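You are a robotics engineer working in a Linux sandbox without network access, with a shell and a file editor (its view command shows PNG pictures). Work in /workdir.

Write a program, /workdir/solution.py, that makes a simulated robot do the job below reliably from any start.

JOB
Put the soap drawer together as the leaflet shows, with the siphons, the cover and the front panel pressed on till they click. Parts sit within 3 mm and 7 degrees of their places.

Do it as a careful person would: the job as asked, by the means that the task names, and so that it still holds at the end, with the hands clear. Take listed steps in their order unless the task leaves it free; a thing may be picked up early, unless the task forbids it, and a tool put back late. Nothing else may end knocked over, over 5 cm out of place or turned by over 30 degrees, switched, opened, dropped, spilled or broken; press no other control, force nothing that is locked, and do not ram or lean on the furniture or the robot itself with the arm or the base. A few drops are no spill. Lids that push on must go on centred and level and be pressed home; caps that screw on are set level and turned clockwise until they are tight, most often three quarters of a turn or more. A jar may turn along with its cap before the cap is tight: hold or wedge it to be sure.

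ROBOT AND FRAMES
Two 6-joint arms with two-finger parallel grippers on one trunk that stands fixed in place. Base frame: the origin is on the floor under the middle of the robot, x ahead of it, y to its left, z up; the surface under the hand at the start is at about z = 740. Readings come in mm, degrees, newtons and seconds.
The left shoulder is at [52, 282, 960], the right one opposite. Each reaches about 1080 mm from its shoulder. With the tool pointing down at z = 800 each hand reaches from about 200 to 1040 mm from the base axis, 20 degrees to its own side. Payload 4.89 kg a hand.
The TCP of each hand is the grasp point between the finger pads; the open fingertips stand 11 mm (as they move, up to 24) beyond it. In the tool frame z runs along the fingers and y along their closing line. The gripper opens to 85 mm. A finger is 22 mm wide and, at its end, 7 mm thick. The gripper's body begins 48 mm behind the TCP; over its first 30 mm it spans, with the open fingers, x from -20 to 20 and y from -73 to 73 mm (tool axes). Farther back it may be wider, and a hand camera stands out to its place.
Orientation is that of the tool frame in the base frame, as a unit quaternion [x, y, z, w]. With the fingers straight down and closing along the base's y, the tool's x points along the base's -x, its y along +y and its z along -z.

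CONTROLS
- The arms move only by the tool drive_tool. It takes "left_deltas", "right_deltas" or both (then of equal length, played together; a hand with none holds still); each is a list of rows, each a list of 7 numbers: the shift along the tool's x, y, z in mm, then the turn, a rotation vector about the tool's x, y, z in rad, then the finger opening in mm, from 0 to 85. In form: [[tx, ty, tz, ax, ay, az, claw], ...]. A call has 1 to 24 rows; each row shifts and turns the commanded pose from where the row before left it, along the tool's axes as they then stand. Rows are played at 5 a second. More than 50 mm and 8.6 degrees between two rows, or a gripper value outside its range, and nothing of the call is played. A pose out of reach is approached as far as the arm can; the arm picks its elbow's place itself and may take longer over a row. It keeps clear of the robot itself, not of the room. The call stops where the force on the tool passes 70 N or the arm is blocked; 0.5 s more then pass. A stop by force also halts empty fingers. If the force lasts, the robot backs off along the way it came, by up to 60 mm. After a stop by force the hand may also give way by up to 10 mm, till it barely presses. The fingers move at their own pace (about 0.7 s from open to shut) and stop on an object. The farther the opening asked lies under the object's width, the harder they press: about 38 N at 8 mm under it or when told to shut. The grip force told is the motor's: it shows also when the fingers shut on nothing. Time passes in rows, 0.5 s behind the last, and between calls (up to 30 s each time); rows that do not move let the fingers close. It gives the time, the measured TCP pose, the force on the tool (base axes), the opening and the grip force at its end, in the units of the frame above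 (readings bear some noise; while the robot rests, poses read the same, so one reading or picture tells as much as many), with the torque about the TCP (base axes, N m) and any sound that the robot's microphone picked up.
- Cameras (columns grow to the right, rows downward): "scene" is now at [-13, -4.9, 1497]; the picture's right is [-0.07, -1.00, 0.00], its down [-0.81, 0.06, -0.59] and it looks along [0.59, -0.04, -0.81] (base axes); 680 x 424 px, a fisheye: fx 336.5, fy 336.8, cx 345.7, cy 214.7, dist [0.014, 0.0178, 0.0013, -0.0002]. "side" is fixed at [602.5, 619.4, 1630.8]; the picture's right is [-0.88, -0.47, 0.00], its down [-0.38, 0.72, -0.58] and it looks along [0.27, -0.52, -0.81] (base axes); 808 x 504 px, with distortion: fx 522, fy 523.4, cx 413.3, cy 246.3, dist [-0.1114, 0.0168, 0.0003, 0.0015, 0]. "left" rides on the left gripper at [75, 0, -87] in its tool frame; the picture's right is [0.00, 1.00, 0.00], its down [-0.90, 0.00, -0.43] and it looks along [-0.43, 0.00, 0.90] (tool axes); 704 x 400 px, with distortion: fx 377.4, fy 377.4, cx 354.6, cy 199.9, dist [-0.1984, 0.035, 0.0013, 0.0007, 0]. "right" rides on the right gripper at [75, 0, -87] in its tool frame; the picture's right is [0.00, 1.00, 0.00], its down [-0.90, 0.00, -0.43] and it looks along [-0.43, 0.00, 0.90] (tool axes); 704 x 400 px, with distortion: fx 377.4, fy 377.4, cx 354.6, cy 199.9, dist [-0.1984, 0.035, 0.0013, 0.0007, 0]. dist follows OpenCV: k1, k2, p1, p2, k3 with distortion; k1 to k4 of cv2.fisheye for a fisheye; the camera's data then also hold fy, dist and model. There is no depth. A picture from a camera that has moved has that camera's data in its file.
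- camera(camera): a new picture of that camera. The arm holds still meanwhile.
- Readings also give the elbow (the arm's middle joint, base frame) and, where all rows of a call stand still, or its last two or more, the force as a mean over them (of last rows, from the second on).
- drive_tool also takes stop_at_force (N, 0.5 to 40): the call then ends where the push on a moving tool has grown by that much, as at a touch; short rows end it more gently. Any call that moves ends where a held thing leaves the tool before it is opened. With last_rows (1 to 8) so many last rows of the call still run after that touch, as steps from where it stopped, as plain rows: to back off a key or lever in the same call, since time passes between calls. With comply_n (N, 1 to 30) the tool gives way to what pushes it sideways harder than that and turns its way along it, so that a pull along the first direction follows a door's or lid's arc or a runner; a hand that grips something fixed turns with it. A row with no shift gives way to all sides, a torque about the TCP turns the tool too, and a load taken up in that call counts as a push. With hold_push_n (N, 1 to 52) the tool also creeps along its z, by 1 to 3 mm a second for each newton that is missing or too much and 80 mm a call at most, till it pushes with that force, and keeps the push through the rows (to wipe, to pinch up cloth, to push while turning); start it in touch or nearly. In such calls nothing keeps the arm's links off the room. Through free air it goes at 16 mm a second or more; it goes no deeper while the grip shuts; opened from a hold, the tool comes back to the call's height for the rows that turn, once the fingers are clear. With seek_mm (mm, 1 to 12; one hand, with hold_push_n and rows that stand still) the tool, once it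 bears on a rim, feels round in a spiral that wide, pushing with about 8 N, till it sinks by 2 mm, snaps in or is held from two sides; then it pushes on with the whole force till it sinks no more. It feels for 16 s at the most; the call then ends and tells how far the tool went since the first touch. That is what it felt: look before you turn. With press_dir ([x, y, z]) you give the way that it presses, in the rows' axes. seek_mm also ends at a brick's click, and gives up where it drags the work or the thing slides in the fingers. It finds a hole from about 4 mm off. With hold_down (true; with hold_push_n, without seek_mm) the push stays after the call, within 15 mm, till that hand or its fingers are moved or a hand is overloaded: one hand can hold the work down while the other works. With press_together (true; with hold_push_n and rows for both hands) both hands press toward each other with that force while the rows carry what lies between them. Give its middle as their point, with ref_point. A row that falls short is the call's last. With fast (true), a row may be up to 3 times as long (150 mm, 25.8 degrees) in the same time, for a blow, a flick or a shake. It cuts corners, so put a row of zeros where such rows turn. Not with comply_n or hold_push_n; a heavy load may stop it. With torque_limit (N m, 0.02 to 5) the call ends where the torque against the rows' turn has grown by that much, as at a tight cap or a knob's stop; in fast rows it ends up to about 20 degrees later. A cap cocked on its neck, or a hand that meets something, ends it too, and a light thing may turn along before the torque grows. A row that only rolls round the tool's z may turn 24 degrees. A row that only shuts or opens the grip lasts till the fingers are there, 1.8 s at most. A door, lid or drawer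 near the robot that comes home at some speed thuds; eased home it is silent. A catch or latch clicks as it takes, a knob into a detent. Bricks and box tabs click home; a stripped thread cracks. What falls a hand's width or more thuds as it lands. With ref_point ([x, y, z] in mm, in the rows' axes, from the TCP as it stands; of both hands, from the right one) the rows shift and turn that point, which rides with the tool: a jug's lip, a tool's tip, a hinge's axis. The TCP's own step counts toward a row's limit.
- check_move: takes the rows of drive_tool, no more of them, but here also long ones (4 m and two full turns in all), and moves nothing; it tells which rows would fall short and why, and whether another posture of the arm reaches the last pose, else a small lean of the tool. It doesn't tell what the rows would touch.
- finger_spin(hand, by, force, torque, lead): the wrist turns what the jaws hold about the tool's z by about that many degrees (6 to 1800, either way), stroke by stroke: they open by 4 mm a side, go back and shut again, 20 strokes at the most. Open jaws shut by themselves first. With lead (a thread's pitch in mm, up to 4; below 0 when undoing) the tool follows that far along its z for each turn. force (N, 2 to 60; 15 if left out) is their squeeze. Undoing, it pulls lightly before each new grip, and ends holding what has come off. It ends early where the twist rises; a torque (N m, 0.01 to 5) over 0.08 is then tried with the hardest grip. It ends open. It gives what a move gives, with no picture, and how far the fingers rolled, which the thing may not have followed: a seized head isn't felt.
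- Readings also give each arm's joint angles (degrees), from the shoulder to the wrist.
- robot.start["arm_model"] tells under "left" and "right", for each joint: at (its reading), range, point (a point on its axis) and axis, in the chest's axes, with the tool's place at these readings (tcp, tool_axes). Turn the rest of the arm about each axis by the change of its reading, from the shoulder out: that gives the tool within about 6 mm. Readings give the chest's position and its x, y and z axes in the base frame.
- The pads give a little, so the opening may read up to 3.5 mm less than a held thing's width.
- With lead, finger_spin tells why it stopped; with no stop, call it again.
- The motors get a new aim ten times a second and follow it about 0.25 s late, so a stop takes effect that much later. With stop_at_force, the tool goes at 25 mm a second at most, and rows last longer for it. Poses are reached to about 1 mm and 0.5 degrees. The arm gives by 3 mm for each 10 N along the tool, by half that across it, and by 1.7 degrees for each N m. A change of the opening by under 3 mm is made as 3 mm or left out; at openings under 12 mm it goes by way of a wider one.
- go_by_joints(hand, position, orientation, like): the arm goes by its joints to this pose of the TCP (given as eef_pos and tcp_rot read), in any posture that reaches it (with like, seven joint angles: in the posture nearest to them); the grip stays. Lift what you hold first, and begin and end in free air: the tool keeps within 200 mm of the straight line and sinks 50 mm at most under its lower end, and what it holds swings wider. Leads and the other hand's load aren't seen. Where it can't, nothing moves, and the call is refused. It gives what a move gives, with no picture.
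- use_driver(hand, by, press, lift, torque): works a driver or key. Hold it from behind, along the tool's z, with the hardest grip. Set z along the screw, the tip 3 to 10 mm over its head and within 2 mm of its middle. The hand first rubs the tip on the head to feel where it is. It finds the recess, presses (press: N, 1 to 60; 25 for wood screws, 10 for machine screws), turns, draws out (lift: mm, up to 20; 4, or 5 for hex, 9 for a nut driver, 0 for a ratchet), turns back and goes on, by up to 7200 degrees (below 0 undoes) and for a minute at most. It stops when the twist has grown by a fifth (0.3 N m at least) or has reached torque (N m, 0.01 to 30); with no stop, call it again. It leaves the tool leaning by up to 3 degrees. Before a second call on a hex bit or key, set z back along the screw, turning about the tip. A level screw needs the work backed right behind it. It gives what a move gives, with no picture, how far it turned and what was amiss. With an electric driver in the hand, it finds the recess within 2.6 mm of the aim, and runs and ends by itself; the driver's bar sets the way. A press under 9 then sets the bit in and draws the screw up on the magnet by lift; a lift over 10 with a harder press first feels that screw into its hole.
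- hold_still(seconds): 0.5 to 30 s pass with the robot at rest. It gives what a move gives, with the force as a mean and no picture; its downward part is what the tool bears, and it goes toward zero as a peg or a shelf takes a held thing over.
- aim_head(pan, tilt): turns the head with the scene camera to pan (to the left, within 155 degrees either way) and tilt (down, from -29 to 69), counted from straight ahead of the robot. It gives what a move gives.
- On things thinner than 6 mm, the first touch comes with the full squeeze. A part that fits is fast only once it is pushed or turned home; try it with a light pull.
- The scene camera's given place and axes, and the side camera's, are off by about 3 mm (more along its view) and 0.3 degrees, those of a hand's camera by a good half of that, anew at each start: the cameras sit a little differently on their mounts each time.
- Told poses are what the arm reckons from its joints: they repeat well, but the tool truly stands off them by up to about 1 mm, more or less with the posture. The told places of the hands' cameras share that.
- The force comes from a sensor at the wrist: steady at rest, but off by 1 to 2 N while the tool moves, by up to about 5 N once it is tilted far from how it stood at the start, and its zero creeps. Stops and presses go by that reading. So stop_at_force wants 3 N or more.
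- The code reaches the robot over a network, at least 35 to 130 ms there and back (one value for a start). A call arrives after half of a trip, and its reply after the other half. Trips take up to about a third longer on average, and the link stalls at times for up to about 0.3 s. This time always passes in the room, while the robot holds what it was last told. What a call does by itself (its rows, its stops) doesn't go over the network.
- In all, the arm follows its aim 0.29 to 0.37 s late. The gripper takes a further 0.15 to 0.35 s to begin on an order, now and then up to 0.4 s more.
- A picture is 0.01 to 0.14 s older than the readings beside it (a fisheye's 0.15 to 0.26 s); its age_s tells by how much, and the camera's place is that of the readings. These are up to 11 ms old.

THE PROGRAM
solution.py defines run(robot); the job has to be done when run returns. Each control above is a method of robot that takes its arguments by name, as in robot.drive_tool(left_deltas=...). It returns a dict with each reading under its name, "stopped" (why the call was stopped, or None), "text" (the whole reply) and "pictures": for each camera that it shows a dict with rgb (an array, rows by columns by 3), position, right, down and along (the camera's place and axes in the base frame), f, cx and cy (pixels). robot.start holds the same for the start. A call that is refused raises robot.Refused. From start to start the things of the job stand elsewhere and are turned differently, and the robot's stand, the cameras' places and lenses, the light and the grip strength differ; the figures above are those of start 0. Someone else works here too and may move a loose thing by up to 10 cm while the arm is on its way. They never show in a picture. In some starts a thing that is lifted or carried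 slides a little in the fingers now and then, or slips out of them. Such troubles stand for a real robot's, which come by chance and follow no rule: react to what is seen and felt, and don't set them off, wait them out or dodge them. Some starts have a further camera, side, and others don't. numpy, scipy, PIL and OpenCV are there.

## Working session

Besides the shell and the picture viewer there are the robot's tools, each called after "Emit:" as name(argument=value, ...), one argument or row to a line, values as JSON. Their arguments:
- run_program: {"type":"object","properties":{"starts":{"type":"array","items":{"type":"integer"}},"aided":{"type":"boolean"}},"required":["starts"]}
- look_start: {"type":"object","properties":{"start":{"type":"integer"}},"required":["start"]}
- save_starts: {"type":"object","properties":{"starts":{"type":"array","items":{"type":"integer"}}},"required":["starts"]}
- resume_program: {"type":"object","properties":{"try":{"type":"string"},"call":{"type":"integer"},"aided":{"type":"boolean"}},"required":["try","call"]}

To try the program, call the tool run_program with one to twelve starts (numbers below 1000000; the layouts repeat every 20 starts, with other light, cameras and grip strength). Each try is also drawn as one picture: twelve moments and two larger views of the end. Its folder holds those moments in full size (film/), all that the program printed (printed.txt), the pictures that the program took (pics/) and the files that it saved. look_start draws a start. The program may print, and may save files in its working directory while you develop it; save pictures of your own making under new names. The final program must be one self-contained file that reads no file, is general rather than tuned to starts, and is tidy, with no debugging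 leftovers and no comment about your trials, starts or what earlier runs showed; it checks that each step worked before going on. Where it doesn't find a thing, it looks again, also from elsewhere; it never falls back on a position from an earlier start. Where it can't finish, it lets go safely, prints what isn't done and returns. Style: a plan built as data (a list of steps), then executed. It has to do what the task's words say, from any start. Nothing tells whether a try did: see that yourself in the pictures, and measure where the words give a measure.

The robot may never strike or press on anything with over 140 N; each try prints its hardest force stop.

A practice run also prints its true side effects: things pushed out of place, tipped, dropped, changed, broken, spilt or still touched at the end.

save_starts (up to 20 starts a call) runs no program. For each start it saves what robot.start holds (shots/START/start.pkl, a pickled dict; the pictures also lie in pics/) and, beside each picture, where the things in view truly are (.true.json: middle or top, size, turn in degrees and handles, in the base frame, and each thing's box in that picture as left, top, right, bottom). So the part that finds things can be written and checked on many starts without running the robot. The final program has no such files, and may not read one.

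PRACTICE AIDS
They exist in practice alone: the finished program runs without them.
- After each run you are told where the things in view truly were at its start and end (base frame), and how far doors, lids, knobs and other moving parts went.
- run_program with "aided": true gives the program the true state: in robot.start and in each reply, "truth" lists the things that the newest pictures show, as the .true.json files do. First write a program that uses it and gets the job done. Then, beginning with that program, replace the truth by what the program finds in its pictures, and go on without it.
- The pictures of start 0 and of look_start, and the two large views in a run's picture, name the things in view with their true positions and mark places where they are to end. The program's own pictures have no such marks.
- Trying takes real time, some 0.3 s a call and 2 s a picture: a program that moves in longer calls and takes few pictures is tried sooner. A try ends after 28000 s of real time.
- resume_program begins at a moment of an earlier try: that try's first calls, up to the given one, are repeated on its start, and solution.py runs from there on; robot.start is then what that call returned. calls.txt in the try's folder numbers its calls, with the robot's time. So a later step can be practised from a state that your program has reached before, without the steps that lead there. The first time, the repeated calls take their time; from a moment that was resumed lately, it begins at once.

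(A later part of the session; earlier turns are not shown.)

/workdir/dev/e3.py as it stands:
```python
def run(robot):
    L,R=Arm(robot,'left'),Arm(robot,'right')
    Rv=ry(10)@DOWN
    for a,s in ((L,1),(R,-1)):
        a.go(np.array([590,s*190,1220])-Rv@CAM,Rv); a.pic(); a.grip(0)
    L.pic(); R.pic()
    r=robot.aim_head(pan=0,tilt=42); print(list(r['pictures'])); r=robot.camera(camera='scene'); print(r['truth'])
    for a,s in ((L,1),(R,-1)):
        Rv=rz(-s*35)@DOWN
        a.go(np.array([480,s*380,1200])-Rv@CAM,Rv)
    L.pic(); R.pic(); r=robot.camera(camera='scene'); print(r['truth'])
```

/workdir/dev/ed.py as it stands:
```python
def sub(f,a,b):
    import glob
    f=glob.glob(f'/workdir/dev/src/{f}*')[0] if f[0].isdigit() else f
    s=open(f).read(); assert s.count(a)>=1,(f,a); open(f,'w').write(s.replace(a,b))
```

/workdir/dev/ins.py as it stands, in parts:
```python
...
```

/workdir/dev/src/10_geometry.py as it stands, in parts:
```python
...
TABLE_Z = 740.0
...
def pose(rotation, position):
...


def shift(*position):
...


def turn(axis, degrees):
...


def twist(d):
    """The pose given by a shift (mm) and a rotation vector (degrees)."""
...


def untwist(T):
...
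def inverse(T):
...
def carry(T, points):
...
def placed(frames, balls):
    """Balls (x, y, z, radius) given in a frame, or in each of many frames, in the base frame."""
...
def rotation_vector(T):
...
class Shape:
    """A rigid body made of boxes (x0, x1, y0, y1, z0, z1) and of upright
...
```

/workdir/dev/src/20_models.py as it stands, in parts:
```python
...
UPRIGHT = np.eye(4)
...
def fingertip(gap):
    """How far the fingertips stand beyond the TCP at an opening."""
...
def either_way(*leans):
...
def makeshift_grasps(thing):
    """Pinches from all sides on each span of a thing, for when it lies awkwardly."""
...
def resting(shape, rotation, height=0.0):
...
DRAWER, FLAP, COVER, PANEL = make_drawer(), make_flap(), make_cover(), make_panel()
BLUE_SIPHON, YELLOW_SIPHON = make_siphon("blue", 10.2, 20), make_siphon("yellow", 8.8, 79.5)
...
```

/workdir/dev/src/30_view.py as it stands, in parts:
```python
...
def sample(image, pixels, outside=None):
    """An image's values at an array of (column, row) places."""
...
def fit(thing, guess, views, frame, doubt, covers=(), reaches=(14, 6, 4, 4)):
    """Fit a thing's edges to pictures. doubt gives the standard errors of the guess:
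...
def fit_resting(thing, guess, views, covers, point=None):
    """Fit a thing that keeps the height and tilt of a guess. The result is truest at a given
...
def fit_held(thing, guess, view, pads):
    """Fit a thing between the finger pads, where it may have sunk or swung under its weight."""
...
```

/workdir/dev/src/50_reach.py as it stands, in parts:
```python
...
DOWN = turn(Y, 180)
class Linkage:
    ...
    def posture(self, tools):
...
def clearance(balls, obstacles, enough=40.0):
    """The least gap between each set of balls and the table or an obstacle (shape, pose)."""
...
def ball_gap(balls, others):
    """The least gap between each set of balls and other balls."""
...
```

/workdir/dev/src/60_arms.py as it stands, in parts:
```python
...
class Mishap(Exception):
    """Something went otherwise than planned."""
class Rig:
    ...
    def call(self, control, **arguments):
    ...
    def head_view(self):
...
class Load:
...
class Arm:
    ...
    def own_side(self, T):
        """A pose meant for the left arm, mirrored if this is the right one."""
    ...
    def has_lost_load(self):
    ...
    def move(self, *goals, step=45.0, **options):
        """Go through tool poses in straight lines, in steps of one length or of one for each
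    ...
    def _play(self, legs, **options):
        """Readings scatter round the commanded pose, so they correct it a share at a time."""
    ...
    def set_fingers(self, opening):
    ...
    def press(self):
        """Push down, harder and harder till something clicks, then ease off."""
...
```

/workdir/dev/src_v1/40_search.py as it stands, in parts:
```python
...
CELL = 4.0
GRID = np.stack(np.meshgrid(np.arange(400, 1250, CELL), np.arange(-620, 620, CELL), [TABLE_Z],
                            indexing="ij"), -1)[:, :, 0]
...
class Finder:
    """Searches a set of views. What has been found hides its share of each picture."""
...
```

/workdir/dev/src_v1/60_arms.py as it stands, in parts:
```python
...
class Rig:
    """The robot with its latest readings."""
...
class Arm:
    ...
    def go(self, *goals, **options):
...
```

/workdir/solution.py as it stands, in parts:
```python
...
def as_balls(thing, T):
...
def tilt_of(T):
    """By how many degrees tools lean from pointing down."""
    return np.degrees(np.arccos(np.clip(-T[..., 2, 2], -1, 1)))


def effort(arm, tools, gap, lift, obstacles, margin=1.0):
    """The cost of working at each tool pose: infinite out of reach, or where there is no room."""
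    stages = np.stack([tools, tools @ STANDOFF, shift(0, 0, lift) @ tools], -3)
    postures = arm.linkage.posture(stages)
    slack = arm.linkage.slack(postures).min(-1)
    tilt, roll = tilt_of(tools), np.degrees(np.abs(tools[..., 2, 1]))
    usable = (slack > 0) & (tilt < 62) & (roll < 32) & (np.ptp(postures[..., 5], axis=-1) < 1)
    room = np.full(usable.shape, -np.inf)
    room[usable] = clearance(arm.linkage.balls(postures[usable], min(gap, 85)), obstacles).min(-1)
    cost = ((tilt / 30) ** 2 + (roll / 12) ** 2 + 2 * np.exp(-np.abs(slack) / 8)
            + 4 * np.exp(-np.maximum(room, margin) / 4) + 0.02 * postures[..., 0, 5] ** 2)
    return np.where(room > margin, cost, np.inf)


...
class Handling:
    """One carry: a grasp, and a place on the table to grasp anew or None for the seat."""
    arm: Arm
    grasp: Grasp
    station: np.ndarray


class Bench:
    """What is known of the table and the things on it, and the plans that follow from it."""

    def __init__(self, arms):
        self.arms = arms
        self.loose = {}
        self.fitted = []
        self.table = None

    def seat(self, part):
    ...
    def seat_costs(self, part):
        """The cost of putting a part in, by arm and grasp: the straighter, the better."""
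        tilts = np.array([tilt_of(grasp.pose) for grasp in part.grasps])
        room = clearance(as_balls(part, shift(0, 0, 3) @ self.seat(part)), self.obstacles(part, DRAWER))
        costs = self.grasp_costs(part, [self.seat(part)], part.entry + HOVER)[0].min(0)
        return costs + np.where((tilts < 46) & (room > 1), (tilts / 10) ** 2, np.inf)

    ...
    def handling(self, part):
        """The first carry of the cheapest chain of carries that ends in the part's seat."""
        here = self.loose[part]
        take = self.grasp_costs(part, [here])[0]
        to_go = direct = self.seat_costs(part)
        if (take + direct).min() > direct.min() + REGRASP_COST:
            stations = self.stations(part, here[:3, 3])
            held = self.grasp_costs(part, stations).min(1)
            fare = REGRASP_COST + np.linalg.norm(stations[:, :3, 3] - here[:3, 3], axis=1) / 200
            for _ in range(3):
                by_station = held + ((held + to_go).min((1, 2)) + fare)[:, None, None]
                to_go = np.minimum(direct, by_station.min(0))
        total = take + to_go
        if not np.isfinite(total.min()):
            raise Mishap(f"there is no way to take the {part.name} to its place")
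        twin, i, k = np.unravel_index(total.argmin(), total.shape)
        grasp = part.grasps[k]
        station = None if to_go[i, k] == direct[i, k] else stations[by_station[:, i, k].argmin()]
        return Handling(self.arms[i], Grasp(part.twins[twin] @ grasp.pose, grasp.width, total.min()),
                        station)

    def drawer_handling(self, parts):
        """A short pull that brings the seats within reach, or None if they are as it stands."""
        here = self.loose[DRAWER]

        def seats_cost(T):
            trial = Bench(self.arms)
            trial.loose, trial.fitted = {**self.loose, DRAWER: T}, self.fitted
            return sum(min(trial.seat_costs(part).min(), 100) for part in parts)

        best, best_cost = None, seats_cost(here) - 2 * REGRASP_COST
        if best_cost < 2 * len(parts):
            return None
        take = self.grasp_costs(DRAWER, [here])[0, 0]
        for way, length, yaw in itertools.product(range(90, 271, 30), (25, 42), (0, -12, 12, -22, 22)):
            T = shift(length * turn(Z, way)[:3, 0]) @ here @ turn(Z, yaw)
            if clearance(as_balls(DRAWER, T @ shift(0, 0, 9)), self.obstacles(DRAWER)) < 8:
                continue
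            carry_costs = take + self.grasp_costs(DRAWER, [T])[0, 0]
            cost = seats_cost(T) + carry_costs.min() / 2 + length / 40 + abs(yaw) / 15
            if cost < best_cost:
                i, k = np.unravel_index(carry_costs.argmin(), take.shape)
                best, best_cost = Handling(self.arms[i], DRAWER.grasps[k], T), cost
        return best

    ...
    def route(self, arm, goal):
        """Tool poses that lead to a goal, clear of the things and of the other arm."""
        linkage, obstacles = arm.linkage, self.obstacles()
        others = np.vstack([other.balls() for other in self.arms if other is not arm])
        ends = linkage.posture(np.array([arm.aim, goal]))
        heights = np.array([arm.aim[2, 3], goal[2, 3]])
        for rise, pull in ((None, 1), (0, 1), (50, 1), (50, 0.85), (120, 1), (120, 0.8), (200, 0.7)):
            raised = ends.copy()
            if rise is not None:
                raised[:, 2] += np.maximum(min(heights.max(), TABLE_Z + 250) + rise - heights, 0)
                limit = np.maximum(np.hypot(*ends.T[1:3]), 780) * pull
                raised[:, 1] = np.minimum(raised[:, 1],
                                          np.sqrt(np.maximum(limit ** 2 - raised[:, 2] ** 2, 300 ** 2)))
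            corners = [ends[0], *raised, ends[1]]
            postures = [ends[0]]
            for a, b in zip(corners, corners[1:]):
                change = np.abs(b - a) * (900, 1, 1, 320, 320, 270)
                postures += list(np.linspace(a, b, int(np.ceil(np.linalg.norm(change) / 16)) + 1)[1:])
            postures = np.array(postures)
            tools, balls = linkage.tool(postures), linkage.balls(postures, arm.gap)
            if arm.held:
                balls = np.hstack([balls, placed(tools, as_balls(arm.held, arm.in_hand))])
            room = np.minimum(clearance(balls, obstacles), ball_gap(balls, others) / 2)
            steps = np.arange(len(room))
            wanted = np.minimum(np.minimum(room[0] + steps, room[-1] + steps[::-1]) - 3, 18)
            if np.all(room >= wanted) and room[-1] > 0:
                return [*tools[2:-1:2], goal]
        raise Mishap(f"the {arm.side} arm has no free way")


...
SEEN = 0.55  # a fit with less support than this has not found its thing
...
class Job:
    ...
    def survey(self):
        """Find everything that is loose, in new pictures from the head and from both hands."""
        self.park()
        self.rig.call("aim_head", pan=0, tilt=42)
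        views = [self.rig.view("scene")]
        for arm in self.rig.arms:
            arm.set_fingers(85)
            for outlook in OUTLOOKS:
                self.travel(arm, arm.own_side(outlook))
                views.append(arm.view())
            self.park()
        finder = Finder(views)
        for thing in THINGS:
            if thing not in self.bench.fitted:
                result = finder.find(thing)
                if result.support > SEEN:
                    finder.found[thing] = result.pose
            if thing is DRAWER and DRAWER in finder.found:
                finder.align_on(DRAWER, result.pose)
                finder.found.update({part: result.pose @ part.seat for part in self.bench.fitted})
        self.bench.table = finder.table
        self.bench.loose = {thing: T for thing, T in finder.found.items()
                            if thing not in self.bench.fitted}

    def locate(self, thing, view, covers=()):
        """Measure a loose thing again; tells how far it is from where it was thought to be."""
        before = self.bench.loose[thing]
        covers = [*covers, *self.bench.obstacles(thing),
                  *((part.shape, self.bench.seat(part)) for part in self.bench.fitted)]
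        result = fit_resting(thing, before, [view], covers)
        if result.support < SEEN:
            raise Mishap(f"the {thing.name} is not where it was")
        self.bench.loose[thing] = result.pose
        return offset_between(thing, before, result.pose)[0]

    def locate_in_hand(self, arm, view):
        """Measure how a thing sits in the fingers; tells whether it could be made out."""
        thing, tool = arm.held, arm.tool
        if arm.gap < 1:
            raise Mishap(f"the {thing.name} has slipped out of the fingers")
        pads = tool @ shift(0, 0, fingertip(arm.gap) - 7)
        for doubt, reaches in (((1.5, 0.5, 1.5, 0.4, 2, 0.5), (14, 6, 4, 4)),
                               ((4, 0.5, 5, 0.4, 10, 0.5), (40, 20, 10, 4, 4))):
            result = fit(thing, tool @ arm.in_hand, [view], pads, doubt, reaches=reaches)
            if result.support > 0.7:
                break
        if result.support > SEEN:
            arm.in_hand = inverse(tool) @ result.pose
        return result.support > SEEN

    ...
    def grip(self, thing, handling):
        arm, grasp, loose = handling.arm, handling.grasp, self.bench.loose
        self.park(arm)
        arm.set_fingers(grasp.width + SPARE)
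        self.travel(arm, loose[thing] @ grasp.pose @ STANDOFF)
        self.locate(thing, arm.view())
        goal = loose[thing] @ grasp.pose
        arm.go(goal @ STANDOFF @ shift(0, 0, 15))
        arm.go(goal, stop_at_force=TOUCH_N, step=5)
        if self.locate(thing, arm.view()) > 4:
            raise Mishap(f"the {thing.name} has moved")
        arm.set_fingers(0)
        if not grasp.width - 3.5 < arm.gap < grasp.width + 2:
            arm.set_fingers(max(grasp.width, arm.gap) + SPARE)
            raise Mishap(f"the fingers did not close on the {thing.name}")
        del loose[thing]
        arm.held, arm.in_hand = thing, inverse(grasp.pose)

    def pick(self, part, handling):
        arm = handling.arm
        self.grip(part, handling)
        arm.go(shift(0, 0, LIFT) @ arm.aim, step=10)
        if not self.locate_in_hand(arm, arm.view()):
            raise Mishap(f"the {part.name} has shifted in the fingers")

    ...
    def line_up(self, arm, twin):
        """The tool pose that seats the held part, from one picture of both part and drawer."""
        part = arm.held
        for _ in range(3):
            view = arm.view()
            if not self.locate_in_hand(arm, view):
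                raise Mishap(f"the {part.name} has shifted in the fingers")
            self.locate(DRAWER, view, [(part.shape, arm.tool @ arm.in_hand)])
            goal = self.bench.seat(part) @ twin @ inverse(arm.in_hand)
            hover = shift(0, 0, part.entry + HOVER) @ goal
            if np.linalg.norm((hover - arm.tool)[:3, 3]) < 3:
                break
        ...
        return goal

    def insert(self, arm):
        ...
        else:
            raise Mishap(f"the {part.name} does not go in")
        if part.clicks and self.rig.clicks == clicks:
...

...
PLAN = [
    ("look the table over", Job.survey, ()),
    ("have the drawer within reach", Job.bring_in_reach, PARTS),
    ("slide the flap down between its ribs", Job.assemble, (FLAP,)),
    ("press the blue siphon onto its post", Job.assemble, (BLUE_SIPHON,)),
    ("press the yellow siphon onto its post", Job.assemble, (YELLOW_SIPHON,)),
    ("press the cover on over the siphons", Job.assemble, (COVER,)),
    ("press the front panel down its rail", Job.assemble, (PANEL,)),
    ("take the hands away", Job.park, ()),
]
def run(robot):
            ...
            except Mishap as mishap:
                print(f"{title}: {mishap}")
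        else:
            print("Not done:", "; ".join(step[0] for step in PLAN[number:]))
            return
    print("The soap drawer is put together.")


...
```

```bash
cd /workdir/dev && python3 - <<'EOF'
from ed import sub
sub('60','''        marks.append(marks[-1])
        for first in range(0, len(marks) - 1, 24):
            stretch = marks[first:first + 25]
''','''        for first in range(0, len(marks) - 1, 23):
            stretch = marks[first:first + 24]
''')
sub('60','''        rows = [[*map(float, (*leg[:3, 3], *rotation_vector(leg), self.claw))] for leg in legs]
''','''        rows = [[*map(float, (*leg[:3, 3], *rotation_vector(leg), self.claw))]
                for leg in (*legs, STILL)]
''')
sub('60','self._play([STILL] * 2)','self._play([STILL])')
sub('60','[STILL] * 8','[STILL] * 7')
sub('60','self.gap < 0.3 * self.load.gap','self.gap < 0.3 * (self.load.gap - 0.5)')
sub('10','''        self.middle = (self.points.min(0) + self.points.max(0)) / 2
''','''        self.middle = (self.points.min(0) + self.points.max(0)) / 2
        self.half_size = self.points.max(0) - self.middle
''')
sub('10','''    def distance(self, points):''','''    def beyond(self, points):
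        """How far points lie outside the box round the whole body, along its axes."""
        return (np.abs(points - self.middle) - self.half_size).max(-1)

    def distance(self, points):''')
sub('50','''        beyond = np.maximum(shape.points.min(0) - local, local - shape.points.max(0)).max(-1)
        near = beyond - balls[..., 3] < gaps
''','''        near = shape.beyond(local) - balls[..., 3] < gaps
''')
sub('30','''    knocked = fit(thing, guess, [view], frame, (3, 0.5, 4, 0.3, 8, 0.5), reaches=(40, 20, 10, 4, 4))
    return knocked if knocked.support > slid.support + 0.1 else slid''','''    knocked = fit(thing, guess, [view], frame, (3, 0.5, 4, 0.3, 8, 0.5), reaches=(40, 20, 10, 4, 4))
    return knocked if slid.support < min(0.65, knocked.support - 0.15) else slid''')
EOF
cat > src/70_planner.py <<'EOF'
# ----------------------------------------------------------------------------
# Choosing hands, grasps and ways
# ----------------------------------------------------------------------------

PARKED = shift(500, 400, 1110) @ turn(Z, -35) @ DOWN
OTHER_ARM = Shape([(0, 660, -700, -270, 1030, 1600)], step=100)  # the room it takes when parked
STANDOFF = shift(0, 0, -50)  # from a grasp back to where the hand stops to look
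LIFT = 25.0
HOVER = 8.0
REGRASP_COST = 3.0


def tilt_of(T):
    """By how many degrees tools lean from pointing down."""
    return np.degrees(np.arccos(np.clip(-T[..., 2, 2], -1, 1)))


def effort(arm, tools, gap, lift, obstacles, margin=1.0):
    """The cost of working at each tool pose: infinite out of reach, or where there is no room."""
    tilt, roll = tilt_of(tools), np.degrees(np.abs(tools[..., 2, 1]))
    steep = (tilt < 62) & (roll < 32)
    stages = np.stack([tools[steep], tools[steep] @ STANDOFF, shift(0, 0, lift) @ tools[steep]], 1)
    postures = arm.linkage.posture(stages)
    slack = arm.linkage.slack(postures).min(1)
    usable = (slack > 0) & (np.ptp(postures[..., 5], axis=1) < 1)
    room = np.full(len(stages), -np.inf)
    room[usable] = clearance(arm.linkage.balls(postures[usable], min(gap, 85)),
                             [*obstacles, (OTHER_ARM, arm.linkage.mirror)]).min(1)
    cost = np.where(steep, (tilt / 30) ** 2 + (roll / 12) ** 2, np.inf)
    cost[steep] += (2 * np.exp(-np.abs(slack) / 8) + 0.02 * postures[:, 0, 5] ** 2
                    + np.where(room > margin, 4 * np.exp(-room / 4), np.inf))
    return cost


@dataclass
class Handling:
    """One carry: a grasp, and a place on the table to grasp anew or None for the seat."""
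    arm: Arm
    grasp: Grasp
    station: np.ndarray


class Bench:
    """What is known of the table and the things on it, and the plans that follow from it."""

    def __init__(self, arms):
        self.arms = arms
        self.loose = {}
        self.fitted = []
        self.last_seen = {}
        self.table = None
        self.setbacks = 0
        self.random = np.random.default_rng(0)

    def seat(self, part):
        return self.loose[DRAWER] @ part.seat.pose

    def places(self):
        return {**self.loose, **{part: self.seat(part) for part in self.fitted}}

    def obstacles(self, *but):
        return [(thing.shape, T) for thing, T in self.places().items() if thing not in but]

    def at_seat(self, part):
        """Whether a loose part stands in its seat, though perhaps not all the way down."""
        seat, here = self.seat(part), self.loose[part]
        off = carry(here, part.shape.middle) - carry(seat, part.shape.middle)
        turns = Rotation.from_matrix((inverse(seat) @ here @ part.twins)[:, :3, :3]).magnitude()
        return np.hypot(*off[:2]) < 4.5 and off[2] < 25 and np.degrees(turns.min()) < 10

    def varied(self, costs):
        """After setbacks the costs are shaken, so that the next attempt goes another way."""
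        return costs + 0.8 * self.setbacks * self.random.random(costs.shape)

    def lift(self, part):
        """How high a loose part has to be raised to come clear of everything."""
        heights = np.arange(0, 80, 3)
        balls = as_balls(part, self.loose[part]) + heights[:, None, None] * [0, 0, 1, 0]
        return max(heights[clearance(balls, self.obstacles(part)) < 10].max(initial=0) + 3, 12)

    def bareness(self, points, *but):
        """How far points are, on the level, from the nearest thing or the table's rim."""
        inland = np.float32(ndimage.distance_transform_edt(np.pad(self.table, 1))[1:-1, 1:-1])
        points = points * [1, 1, 0] + (TABLE_Z + 10) * Z
        return np.min([sample(inland, (points - GRID[0, 0])[..., 1::-1] / CELL, 0) * CELL - 40,
                       *(shape.beyond(carry(inverse(T), points))
                         for shape, T in self.obstacles(*but))], axis=0)

    def free_spots(self, thing, point):
        """Spots with ample room for a thing: near a point, and well within reach."""
        spots = GRID[::4, ::4].reshape(-1, 3)
        cramp = 20 * np.maximum(thing.shape.radius + 60 - self.bareness(spots, thing), 0)
        return [spots[np.argmin(np.linalg.norm(spots[:, :2] - near, axis=1) + cramp)]
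                for near in (point[:2], (620, 220), (620, -220), (560, 0))]

    def stations(self, thing, T):
        """Poses in which a thing, now at T, can be set down and stays so."""
        return np.array([shift(spot) @ turn(Z, yaw) @ rest for spot in self.free_spots(thing, T[:3, 3])
                         for rest in thing.rests[:thing.safe_rests] for yaw in range(0, 360, 30)])

    def tipping_stations(self, thing, T):
        """Poses in which a thing, now at T, can be let go on the table to settle by itself,
        and their costs: the more nearly upright, the better."""
        tips = [UPRIGHT] + [twist(np.append(0 * Z, self.random.normal(0, 55, 3))) for _ in range(60)]
        stands = [resting(thing.shape, tip @ pose(T[:3, :3], 0)) for tip in tips]
        poses = np.array([shift(spot) @ turn(Z, yaw) @ stands for yaw in range(0, 360, 90)
                          for spot in self.free_spots(thing, T[:3, 3])]).reshape(-1, 4, 4)
        return poses, 30 + 10 * np.arccos(np.clip(poses[:, 2, :3] @ thing.rests[0][2, :3], -1, 1))

    def seats(self, part):
        """Where a part can be let go in its seat, and at what cost."""
        heights = np.unique(np.linspace(0, part.seat.glide, 4))
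        return np.array([shift(0, 0, height) @ self.seat(part) for height in heights]), heights / 3

    def grasp_costs(self, thing, places, grasps, lift=LIFT):
        """The cost of holding a thing, by place, arm and grasp."""
        tools = places[..., None, :, :] @ np.array([grasp.pose for grasp in grasps])
        gaps = np.array([grasp.width + grasp.spare for grasp in grasps])
        costs = np.empty((*places.shape[:-2], len(self.arms), len(grasps)))
        for (i, arm), gap in itertools.product(enumerate(self.arms), set(gaps)):
            costs[..., i, gaps == gap] = effort(arm, tools[..., gaps == gap, :, :], gap, lift,
                                                self.obstacles(thing))
        return costs + [grasp.cost for grasp in grasps]

    def seat_costs(self, part, grasps):
        """The cost of putting a part in, by arm and grasp: the straighter, the better."""
        seats, fares = self.seats(part)
        tilts = np.array([tilt_of(grasp.pose) for grasp in grasps])
        costs = self.grasp_costs(part, seats[:, None] @ part.twins, grasps,
                                 part.seat.entry + HOVER).min(1) + fares[:, None, None]
        return costs.min(0) + np.where(tilts < 47, (tilts / 10) ** 2, np.inf)

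    def handling(self, part):
        """The first carry of the cheapest chain of carries that ends in the part's seat."""
        here, lift = self.loose[part] @ part.twins, self.lift(part)
        handling = self._chain(part, [])
        if handling.grasp.cost > 25 or self.setbacks > 2:
            others = makeshift_grasps(part)
            take = self.varied(self.grasp_costs(part, here, others, lift)).min((0, 1))
            handling = self._chain(part, [others[k] for k in np.argsort(take)[:40]])
        if not np.isfinite(handling.grasp.cost):
            raise Mishap(f"there is no way to take the {part.name} to its place")
        return handling

    def _chain(self, part, makeshifts):
        here, grasps = self.loose[part], [*part.grasps, *makeshifts]
        take = self.varied(self.grasp_costs(part, here @ part.twins, grasps, self.lift(part)))
        to_go = direct = self.seat_costs(part, grasps)
        direct[:, len(part.grasps):] = np.inf
        if (take + direct).min() > direct.min() + REGRASP_COST:
            stations = self.stations(part, here)
            held = self.grasp_costs(part, stations[:, None] @ part.twins, grasps).min(1)
            fares = REGRASP_COST + np.linalg.norm(stations[:, :3, 3] - here[:3, 3], axis=1) / 200
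            for _ in range(4):
                by_station = held + ((held + to_go).min((1, 2)) + fares)[:, None, None]
                to_go = np.minimum(direct, by_station.min(0))
        if makeshifts and np.isfinite(direct.min()) and not np.isfinite((take + to_go).min()):
            stations, fares = self.tipping_stations(part, here)
            by_station = self.grasp_costs(part, stations, grasps) + fares[:, None, None]
            to_go = by_station.min(0)
        total = take + to_go
        twin, i, k = np.unravel_index(total.argmin(), total.shape)
        grasp = replace(grasps[k], pose=part.twins[twin] @ grasps[k].pose, cost=total.min())
        return Handling(self.arms[i], grasp, None if to_go[i, k] == direct[i, k]
                        else stations[by_station[:, i, k].argmin()])

    def drawer_handling(self, parts):
        """A short pull that brings the seats within reach, or None if they are as it stands."""
        here = self.loose[DRAWER]

        def seats_cost(T):
            trial, total = Bench(self.arms), 0.0
            trial.loose, trial.fitted = {**self.loose, DRAWER: T}, self.fitted
            for part in parts:
                trial.loose.pop(part, None)
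                total += min(trial.seat_costs(part, part.grasps).min(), 100)
            return total

        best, best_cost = None, seats_cost(here) - 2 * REGRASP_COST
        if best_cost < 2 * len(parts):
            return None
        take = self.varied(self.grasp_costs(DRAWER, here, DRAWER.grasps))
        for way, length, yaw in itertools.product(range(90, 271, 30), (25, 42), either_way(0, 12, 22)):
            T = shift(length * turn(Z, way)[:3, 0]) @ here @ turn(Z, yaw)
            whole = [as_balls(DRAWER, shift(0, 0, 9) @ T),
                     as_balls(PANEL, shift(0, 0, 9) @ T @ PANEL.seat.pose)]
            if clearance(np.vstack(whole), self.obstacles(DRAWER, *self.fitted)) < 8:
                continue
            carry_costs = take + self.grasp_costs(DRAWER, T, DRAWER.grasps)
            cost = seats_cost(T) + carry_costs.min() / 2 + length / 40 + abs(yaw) / 15
            if cost < best_cost:
                i, k = np.unravel_index(carry_costs.argmin(), take.shape)
                best, best_cost = Handling(self.arms[i], DRAWER.grasps[k], T), cost
        return best

    def handiest(self, arm, places, fares, lift):
        """Of some places for an arm's load, and of their twins, the cheapest to get to."""
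        load = arm.load
        places = places[:, None] @ load.thing.twins
        tools = places @ inverse(load.pose)
        costs = (effort(arm, tools, arm.gap + load.grasp.spare, lift, self.obstacles(), margin=-2.5)
                 + np.linalg.norm((tools - arm.aim)[..., :3, 3], axis=-1) / 200 + fares[:, None])
        if not np.isfinite(costs.min()):
            raise Mishap(f"the {load.thing.name} does not sit in the fingers so that it can be placed")
        return places.reshape(-1, 4, 4)[costs.argmin()]

    def pusher(self, part):
        """An arm, and the tool pose at which its shut fingertips touch the seated part's top."""
        top = carry(self.seat(part), part.shape.points.max(0) * Z)
        tools = (self.seat(part) @ part.twins[:, None]
                 @ [grasp.pose for grasp in part.grasps]).reshape(-1, 4, 4)
        lowest_edge = np.clip(-100 * tools[:, 2, :1], -9.5, 9.5)
        tools[:, :3, 3] = top - lowest_edge * tools[:, :3, 0] - fingertip(0) * tools[:, :3, 2]
        costs = np.array([effort(arm, tools, 0, LIFT, self.obstacles(part)) + tilt_of(tools) / 4
                          + np.linalg.norm((tools - arm.aim) / [2, 2, 2, 200], axis=(1, 2))
                          for arm in self.arms])
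        if not np.isfinite(costs.min()):
            raise Mishap(f"the top of the {part.name} is out of reach")
        i, k = np.unravel_index(costs.argmin(), costs.shape)
        return self.arms[i], tools[k]

    def viewpoints(self, point, count=7):
        """An arm, and tool poses from which its camera sees a point closely from all sides."""
        cameras = np.array([shift(point) @ turn(Z, side) @ turn(Y, 180 + slant) @ turn(Z, roll)
                            @ shift(0, 0, -240) for slant in (3, 14, 25, 36)
                            for side in range(0, 360, 30) for roll in range(0, 360, 30)])
        choices = []
        for arm in self.arms:
            tools = cameras @ inverse(arm.mount)
            costs = self.varied(effort(arm, tools, 85, 0, self.obstacles(), margin=25))
            novelty, chosen = np.where(np.isfinite(costs), -cameras[:, 2, 2], 0), []
            while len(chosen) < count and novelty.max() > 0.15:
                chosen.append(np.argmax(novelty - costs / 60))
                novelty = np.minimum(novelty, np.linalg.norm(
                    cameras[:, :3, 2] - cameras[chosen[-1], :3, 2], axis=1))
            chosen.sort(key=lambda k: arm.linkage.posture(tools[k])[5])
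            choices.append((np.isfinite(costs).sum(), arm, tools[chosen]))
        return max(choices, key=lambda choice: choice[0])[1:]

    def _tracks(self, arm, goal):
        """Lines of tool poses to a goal, the best first. A load is carried low and over bare
        table, where a fall does no harm."""
        s = np.linspace(0, 1, 48)[:, None]
        direct = arm.linkage.tool(np.linspace(*arm.linkage.posture(np.array([arm.aim, goal])), len(s)))
        heights = np.linspace(arm.aim[2, 3], goal[2, 3], len(s))
        direct[1:-1, 2, 3] = heights.min() if arm.load else heights[1:-1]
        bends = self.random.normal(size=(2, 400, 1, 2)) * np.linspace(0, 300, 400)[:, None, None]
        tracks = np.repeat(direct[None], 400, 0)
        tracks[..., :2, 3] += 3 * s * (1 - s) * ((1 - s) * bends[0] + s * bends[1])
        tolls = 1 + 20.0 * (arm.linkage.slack(arm.linkage.posture(tracks)) < 0)
        if arm.load:
            shape = arm.load.thing.shape
            middles = (tracks @ arm.load.pose @ np.append(shape.middle, 1))[..., :3]
            tolls += np.interp(self.bareness(middles), (-15, 10, 20 + shape.radius), (8, 3, 0))
        lengths = np.linalg.norm(np.diff(tracks[..., :2, 3], axis=1), axis=-1)
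        order = np.argsort((lengths * tolls[:, 1:]).sum(1))
        return tracks[[*order[np.unique(np.geomspace(1, 300, 16).astype(int) - 1)], 0]]

    def route(self, arm, goal):
        """Tool poses that lead to a goal, over the things and clear of the other arm."""
        linkage, load, obstacles = arm.linkage, arm.load, self.obstacles()
        others = np.vstack([other.balls() for other in self.arms if other is not arm])
        carried = as_balls(load.thing, load.pose, 20 * load.unsure) if load else np.empty((0, 4))

        def body(tools):
            return np.hstack([linkage.balls(linkage.posture(tools), arm.gap), placed(tools, carried)])

        ends, tracks = np.array([arm.aim, goal]), self._tracks(arm, goal)
        end_room = clearance(body(ends), obstacles)[:, None]
        for room, track in itertools.product((18, 10) if load else (40, 15), tracks):
            tools, heights = track.copy(), track[:, 2, 3]
            along = lengths_along(tools * [[1], [1], [0], [1]])
            wanted = np.minimum((end_room + 0.25 * np.array([along, along[-1] - along])).min(0), room)
            low = np.arange(1, len(tools) - 1)
            for rise in np.arange(1, 25, 0.5):
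                low = low[clearance(body(tools[low]), obstacles) < wanted[low] - 1]
                tools[low, 2, 3] += rise
            tools[:, 2, 3] = (tools[:, 2, 3] - 1.5 * np.abs(along - along[:, None])).max(1)
            slack, apart = linkage.slack(linkage.posture(tools)), ball_gap(body(tools), others)
            if slack.min() > -4 and apart.min() > min(apart[0] - 3, 35):
                along = lengths_along(tools)
                marks = np.searchsorted(along, np.arange(0, along[-1] - 5, 20 if load else 30))
                return [*tools[np.unique([*marks, len(tools) - 1])], goal]
        raise Mishap(f"the {arm.side} arm has no free way")
EOF
python3 - <<'EOF'
import os; os.chdir('/workdir/dev')
from ed import sub
sub('70','tools, heights = track.copy(), track[:, 2, 3]','tools = track.copy()')
sub('10','''def spread(low''','''def lengths_along(poses):
    """The way covered at each of a line of poses; a turn counts by its arc at a hand's length."""
    legs = np.linalg.norm(np.diff(poses, axis=0) * [140, 140, 140, 1], axis=(1, 2))
    return np.append(0, np.cumsum(legs))


def spread(low''')
EOF
cat > src/80_job.py <<'EOF'
# ----------------------------------------------------------------------------
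# The steps
# ----------------------------------------------------------------------------

OUTLOOKS = (shift(640, 170, 1120) @ turn(Y, 10) @ DOWN,
            shift(700, 290, 1120) @ turn(Z, -10) @ turn(Y, 4) @ DOWN)
NUDGES = ((0, 0), (0, 1), (0, -1), (1, 0), (-1, 0), (1, 1), (-1, -1), (1, -1), (-1, 1))
TOUCH_N = 6.0
CARRIES = 6
ATTEMPTS = 14


class Job:
    def __init__(self, robot):
        self.rig = Rig(robot)
        self.bench = Bench(self.rig.arms)

    # Getting about

    def travel(self, arm, goal):
        if lengths_along([arm.aim, goal])[-1] > 3:
            arm.go(*self.bench.route(arm, goal))

    def park(self, *but):
        for arm in sorted(self.rig.arms, key=lambda arm: -arm.aim[2, 3]):
            if arm not in but:
                self.travel(arm, arm.own_side(PARKED))

    # Looking

    def survey(self):
        """Find everything that is loose, in new pictures from the head and from both hands."""
        bench = self.bench
        self.park()
        self.rig.call("aim_head", pan=0, tilt=42)
        views = [self.rig.head_view()]
        for arm in self.rig.arms:
            arm.set_fingers(85)
            for outlook in OUTLOOKS:
                elsewhere = shift(min(bench.setbacks, 3) * bench.random.uniform(-20, 20, 3) * [1, 1, 0])
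                self.travel(arm, arm.own_side(elsewhere @ outlook))
                views.append(arm.view())
            self.park()
        finder = Finder(views)
        found = finder.survey(bench.loose, bench.fitted)
        if DRAWER not in found:
            raise Mishap("the drawer is nowhere to be seen")
        bench.last_seen.update(bench.loose)
        bench.loose, bench.table = found, finder.table

    def examine(self, part):
        """Find a part, however it lies, from close by: where the survey showed it, where it was
        last, or in the drawer."""
        bench = self.bench
        hints = [T for T in (bench.loose.get(part), bench.last_seen.get(part), bench.seat(part))
                 if T is not None]
        for hint in hints:
            point = np.append(carry(hint, part.shape.middle)[:2], TABLE_Z + 30)
            arm, tools = bench.viewpoints(point)
            self.park(arm)
            views = []
            for tool in tools:
                self.travel(arm, tool)
                arm.set_fingers(85)
                views.append(arm.view())
            result = find_tumbled(part, views, point, hints, bench.places())
            if result.support > SEEN:
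                bench.loose[part] = result.pose
                return
        raise Mishap(f"the {part.name} is nowhere to be seen")

    def glance(self):
        """Make sure by the head camera that the loose parts are still where they were."""
        view = self.rig.head_view()
        for thing, T in self.bench.loose.items():
            if thing.seat and is_gone(thing, T, view, self.bench.obstacles(thing)):
                raise Mishap(f"the {thing.name} is not where it was")

    def locate(self, thing, view, point=None, covers=()):
        """Measure a loose thing again; tells how far it is from where it was thought to be."""
        before = self.bench.loose[thing]
        result = fit_resting(thing, before, [view], [*covers, *self.bench.obstacles(thing)], point)
        if result.support < SEEN:
            raise Mishap(f"the {thing.name} is not where it was")
        self.bench.loose[thing] = result.pose
        return np.linalg.norm(carry(result.pose - before, thing.shape.middle))

    def locate_load(self, arm, view):
        """Measure how a thing sits in the fingers; tells whether it could be made out."""
        load, tool = arm.load, arm.tool
        result = fit_held(load.thing, tool @ load.pose, view,
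                          tool @ shift(0, 0, fingertip(arm.gap) - 7))
        load.unsure = result.support < SEEN or abs(arm.gap - load.gap) > 3
        if not load.unsure:
            load.pose = inverse(tool) @ result.pose
        return not load.unsure

    # Handling

    def grip(self, thing, handling):
        arm, grasp, loose = handling.arm, handling.grasp, self.bench.loose
        pads = carry(grasp.pose, 15 * Z)
        self.park(arm)
        arm.set_fingers(grasp.width + grasp.spare)
        self.travel(arm, loose[thing] @ grasp.pose @ STANDOFF)
        if self.bench.setbacks < 2:
            self.glance()
        self.locate(thing, arm.view(), pads)
        goal = loose[thing] @ grasp.pose
        arm.go(goal @ STANDOFF @ shift(0, 0, 8))
        arm.go(goal, stop_at_force=TOUCH_N, step=5)
        if self.locate(thing, arm.view(), pads) > 4:
            raise Mishap(f"the {thing.name} has moved")
        # Closing pads centre and square a thing; they leave it only its slide and swing.
        off = untwist(inverse(arm.tool) @ loose[thing] @ grasp.pose) * [1, 0, 1, 0, 1, 0]
        arm.set_fingers(0)
        if not grasp.width - 3.5 < arm.gap < grasp.width + 2:
            arm.set_fingers(max(grasp.width, arm.gap) + grasp.spare)
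            raise Mishap(f"the fingers did not close on the {thing.name}")
        arm.load = Load(thing, twist(off) @ inverse(grasp.pose), grasp, arm.gap)

    def pick(self, part, handling):
        arm, lift = handling.arm, self.bench.lift(part)
        self.grip(part, handling)
        del self.bench.loose[part]
        arm.go(shift(0, 0, lift) @ arm.aim, stop_at_force=2 * TOUCH_N, step=5)
        if not self.locate_load(arm, arm.view()):
            raise Mishap(f"the {part.name} has shifted in the fingers")

    def let_go(self, arm, place):
        load, arm.load = arm.load, None
        self.bench.loose[load.thing] = place
        arm.set_fingers(arm.gap + load.grasp.spare)
        arm.go(arm.aim @ STANDOFF, step=12)

    def put_down(self, arm, stations, fares):
        load = arm.load
        place = self.bench.handiest(arm, stations, fares, LIFT)
        self.travel(arm, shift(0, 0, 12 + 20 * load.unsure) @ place @ inverse(load.pose))
        self.locate_load(arm, arm.view())
        goal = place @ inverse(load.pose)
        arm.move(shift(0, 0, 4) @ goal, shift(0, 0, -7) @ goal, stop_at_force=3.5, step=(4, 0.8))
        self.let_go(arm, place)

    def line_up(self, arm, twin):
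        """The tool pose that seats the held part, from one picture of both part and drawer."""
        load, part = arm.load, arm.load.thing
        for _ in range(3):
            view = arm.view()
            if not self.locate_load(arm, view):
                raise Mishap(f"the {part.name} has shifted in the fingers")
            self.locate(DRAWER, view, carry(part.seat.pose, part.seat.mouth * Z),
                        [(part.shape, arm.tool @ load.pose)])
            goal = self.bench.seat(part) @ twin @ inverse(load.pose)
            hover = shift(0, 0, part.seat.entry + HOVER) @ goal
            if np.linalg.norm((hover - arm.tool)[:3, 3]) < 3:
                break
            arm.go(hover, step=10)
        return goal

    def insert(self, arm):
        """Lower the held part into its seat, feeling for the way in, and let go of it there."""
        bench, part, seat = self.bench, arm.load.thing, arm.load.thing.seat
        within = inverse(bench.seat(part)) @ bench.handiest(arm, *bench.seats(part), seat.entry + HOVER)
        twin, release = pose(within[:3, :3], 0), within[2, 3]
        self.travel(arm, shift(0, 0, seat.entry + HOVER) @ bench.seat(part) @ twin
                    @ inverse(arm.load.pose))
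        for nudge in NUDGES:
            goal = shift(bench.seat(part)[:3, :2] @ np.multiply(nudge, seat.play)) @ self.line_up(arm, twin)
            heights = (seat.mouth + 3, seat.mouth - 5, release if release > 1 else -6)
            arm.go(shift(0, 0, seat.entry + HOVER - 3) @ goal)
            arm.move(*(shift(0, 0, height) @ goal for height in heights), stop_at_force=TOUCH_N,
                     step=(4, 1.2, 3))
            height = arm.tool[2, 3] - goal[2, 3]
            if self.rig.clicked or height < release + min(8, 0.7 * seat.mouth):
                break
            arm.go(shift(0, 0, seat.entry + HOVER - height) @ arm.aim, step=8)
        else:
            raise Mishap(f"the {part.name} does not go in")
        if seat.clicks and not self.rig.clicked:
            arm.press()
        self.let_go(arm, bench.seat(part))

    def carry_on(self, part):
        """Take a part to its seat, or to where it can be grasped better."""
        handling = self.bench.handling(part)
        self.pick(part, handling)
        if handling.station is None:
            self.insert(handling.arm)
        else:
            self.put_down(handling.arm, handling.station[None], np.zeros(1))
        view = handling.arm.view()
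        if handling.station is None:
            self.locate(DRAWER, view)
        if not self.rig.clicked:
            self.locate(part, view)

    def push_home(self, part):
        """Press on a part's top with the shut fingertips; tells whether it is home: by its click,
        or by the height at which it is felt."""
        arm, goal = self.bench.pusher(part)
        above = shift(0, 0, LIFT + 5) @ goal
        self.park(arm)
        self.travel(arm, above)
        arm.set_fingers(0)
        touched = not arm.move(shift(0, 0, 8) @ goal, shift(0, 0, -7) @ goal, stop_at_force=TOUCH_N,
                               step=(4, 1.2))
        height = arm.tool[2, 3] - goal[2, 3]
        if touched and part.seat.clicks:
            arm.press()
        arm.go(above, step=10)
        return self.rig.clicked if part.seat.clicks else touched and abs(height) < 3

    # Steps of the plan

    def bring_in_reach(self, *parts):
        handling = self.bench.drawer_handling(parts)
        if handling:
            arm = handling.arm
            self.grip(DRAWER, handling)
            arm.go(handling.station @ inverse(arm.load.pose), stop_at_force=3 * TOUCH_N, step=4)
            self.let_go(arm, handling.station)
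            self.locate(DRAWER, arm.view())

    def assemble(self, part):
        rig, bench = self.rig, self.bench
        if not rig.clicked and (bench.setbacks or part not in bench.loose):
            self.examine(part)
            if not np.isfinite(bench.seat_costs(part, part.grasps).min()):
                self.bring_in_reach(part)
        for _ in range(CARRIES):
            if rig.clicked or (bench.at_seat(part) and self.push_home(part)):
                rig.clicked = False
                bench.loose.pop(part, None)
                bench.fitted.append(part)
                return
            self.carry_on(part)
        raise Mishap(f"the {part.name} does not get home")

    # Setbacks

    def free_hands(self):
        """Set down what a hand holds, and draw the hands back."""
        for arm in self.rig.arms:
            load = arm.load
            if load and load.thing is DRAWER:
                self.let_go(arm, arm.tool @ load.pose)
            elif load and not arm.has_lost_load():
                self.set_aside(arm)
            else:
                if load:
                    self.bench.last_seen[load.thing], arm.load = arm.tool @ load.pose, None
                if arm.tool[2, 3] < TABLE_Z + 130:
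                    arm.move(arm.aim @ STANDOFF, shift(0, 0, 50) @ arm.aim @ STANDOFF, step=15)

    def set_aside(self, arm):
        load, here = arm.load, arm.tool @ arm.load.pose
        if self.rig.clicked or not arm.move(shift(0, 0, self.bench.lift(load.thing, here)) @ arm.aim,
                                            stop_at_force=2 * TOUCH_N, step=5):
            self.let_go(arm, here)
        else:
            self.put_down(arm, *self.bench.tipping_stations(load.thing, here))

    def perform(self, title, action, arguments):
        """Do one step of the plan, starting afresh after each mishap; tells whether it is done."""
        for self.bench.setbacks in range(ATTEMPTS):
            try:
                if self.bench.setbacks:
                    self.free_hands()
                    self.survey()
                action(self, *arguments)
                return True
            except Mishap as mishap:
                print(f"{title}: {mishap}")
        return False

    def give_up(self):
        for action in (self.free_hands, self.park):
            try:
                action()
            except Mishap as mishap:
                print(f"leave off: {mishap}")


PARTS = (FLAP, BLUE_SIPHON, YELLOW_SIPHON, COVER, PANEL)
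PLAN = [
    ("look the table over", Job.survey, ()),
    ("have the drawer within reach", Job.bring_in_reach, PARTS),
    ("slide the flap down between its ribs", Job.assemble, (FLAP,)),
    ("press the blue siphon onto its post", Job.assemble, (BLUE_SIPHON,)),
    ("press the yellow siphon onto its post", Job.assemble, (YELLOW_SIPHON,)),
    ("press the cover on over the siphons", Job.assemble, (COVER,)),
    ("press the front panel down its rail", Job.assemble, (PANEL,)),
    ("take the hands away", Job.park, ()),
]


def run(robot):
    job = Job(robot)
    for number, step in enumerate(PLAN):
        if not job.perform(*step):
            job.give_up()
            print("Not done:", "; ".join(title for title, _, _ in PLAN[number:]))
            return
    print("The soap drawer is put together.")
EOF
python3 - <<'EOF'
import os; os.chdir('/workdir/dev')
from ed import sub
sub('70','''    def lift(self, part):
        """How high a loose part has to be raised to come clear of everything."""
        heights = np.arange(0, 80, 3)
        balls = as_balls(part, self.loose[part]) +''','''    def lift(self, part, T):
        """How high a part has to be raised from a pose to come clear of everything."""
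        heights = np.arange(0, 80, 3)
        balls = as_balls(part, T) +''')
sub('70','here, lift = self.loose[part] @ part.twins, self.lift(part)','here, lift = self.loose[part] @ part.twins, self.lift(part, self.loose[part])')
sub('70','grasps, self.lift(part)))','grasps, self.lift(part, here)))')
sub('80','self.bench.lift(part)','self.bench.lift(part, self.bench.loose[part])')
sub('20','''    play: tuple ''','''    mouth: float         # and meets its post or guide this far above it
    play: tuple ''')
sub('20','51.5, (3, 1)','51.5, 43, (3, 1)')
sub('20','48, (1.6, 1.6)','48, 28, (1.6, 1.6)')
sub('20','49.3), 6, (1.6','49.3), 6, 6, (1.6')
sub('20','57, (1, 3)','57, 50, (1, 3)')
EOF
python3 ins.py 009 | head -12 | cut -c1-220
```

```text
009_start40  50,50,50,26,29,50,51,50,50,27
009_start41 flap -2(-29.4,-28.4) blue -2(18.5,26.2) yell -2(77.4,28.3) cove 2(48.8,26.3) fron 1(122.2,0.8) 
009_start42 flap -2(-30.,-26.2) blue -2(20.8,27.4) yell -1(79.4,28.6) cove 2(49.7,27.9) fron 0(121.8,0.4) 
009_start43  
009_start44  
009_start46 flap 48,47,-3(-30.3,-25.6) blue -1(20.5,27.6) 
009_start47 flap -2(-30.7,-27.8) blue -1(20.5,28.) yell -2(79.5,27.1) cove 2(49.7,27.1) fron -1(122.7,0.9) 
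009_start49 flap -2(-30.6,-26.7) blue -2(19.3,27.5) yell -2(78.2,26.4) cove 2(48.8,27.1) fron 48,48,48,48,49,48,49,-0(121.4,-0.9) 
009_start50 flap 47,47,47,-3(-29.9,-26.5) blue -1(20.,27.9) yell -0(79.5,27.9) cove 2(48.7,28.1) fron -1(122.,0.3) 
009_start51 flap -4(-29.5,-27.4) blue -1(19.1,27.4) yell -1(79.7,27.) cove 2(49.7,28.) fron 0(122.,-0.5) 
```

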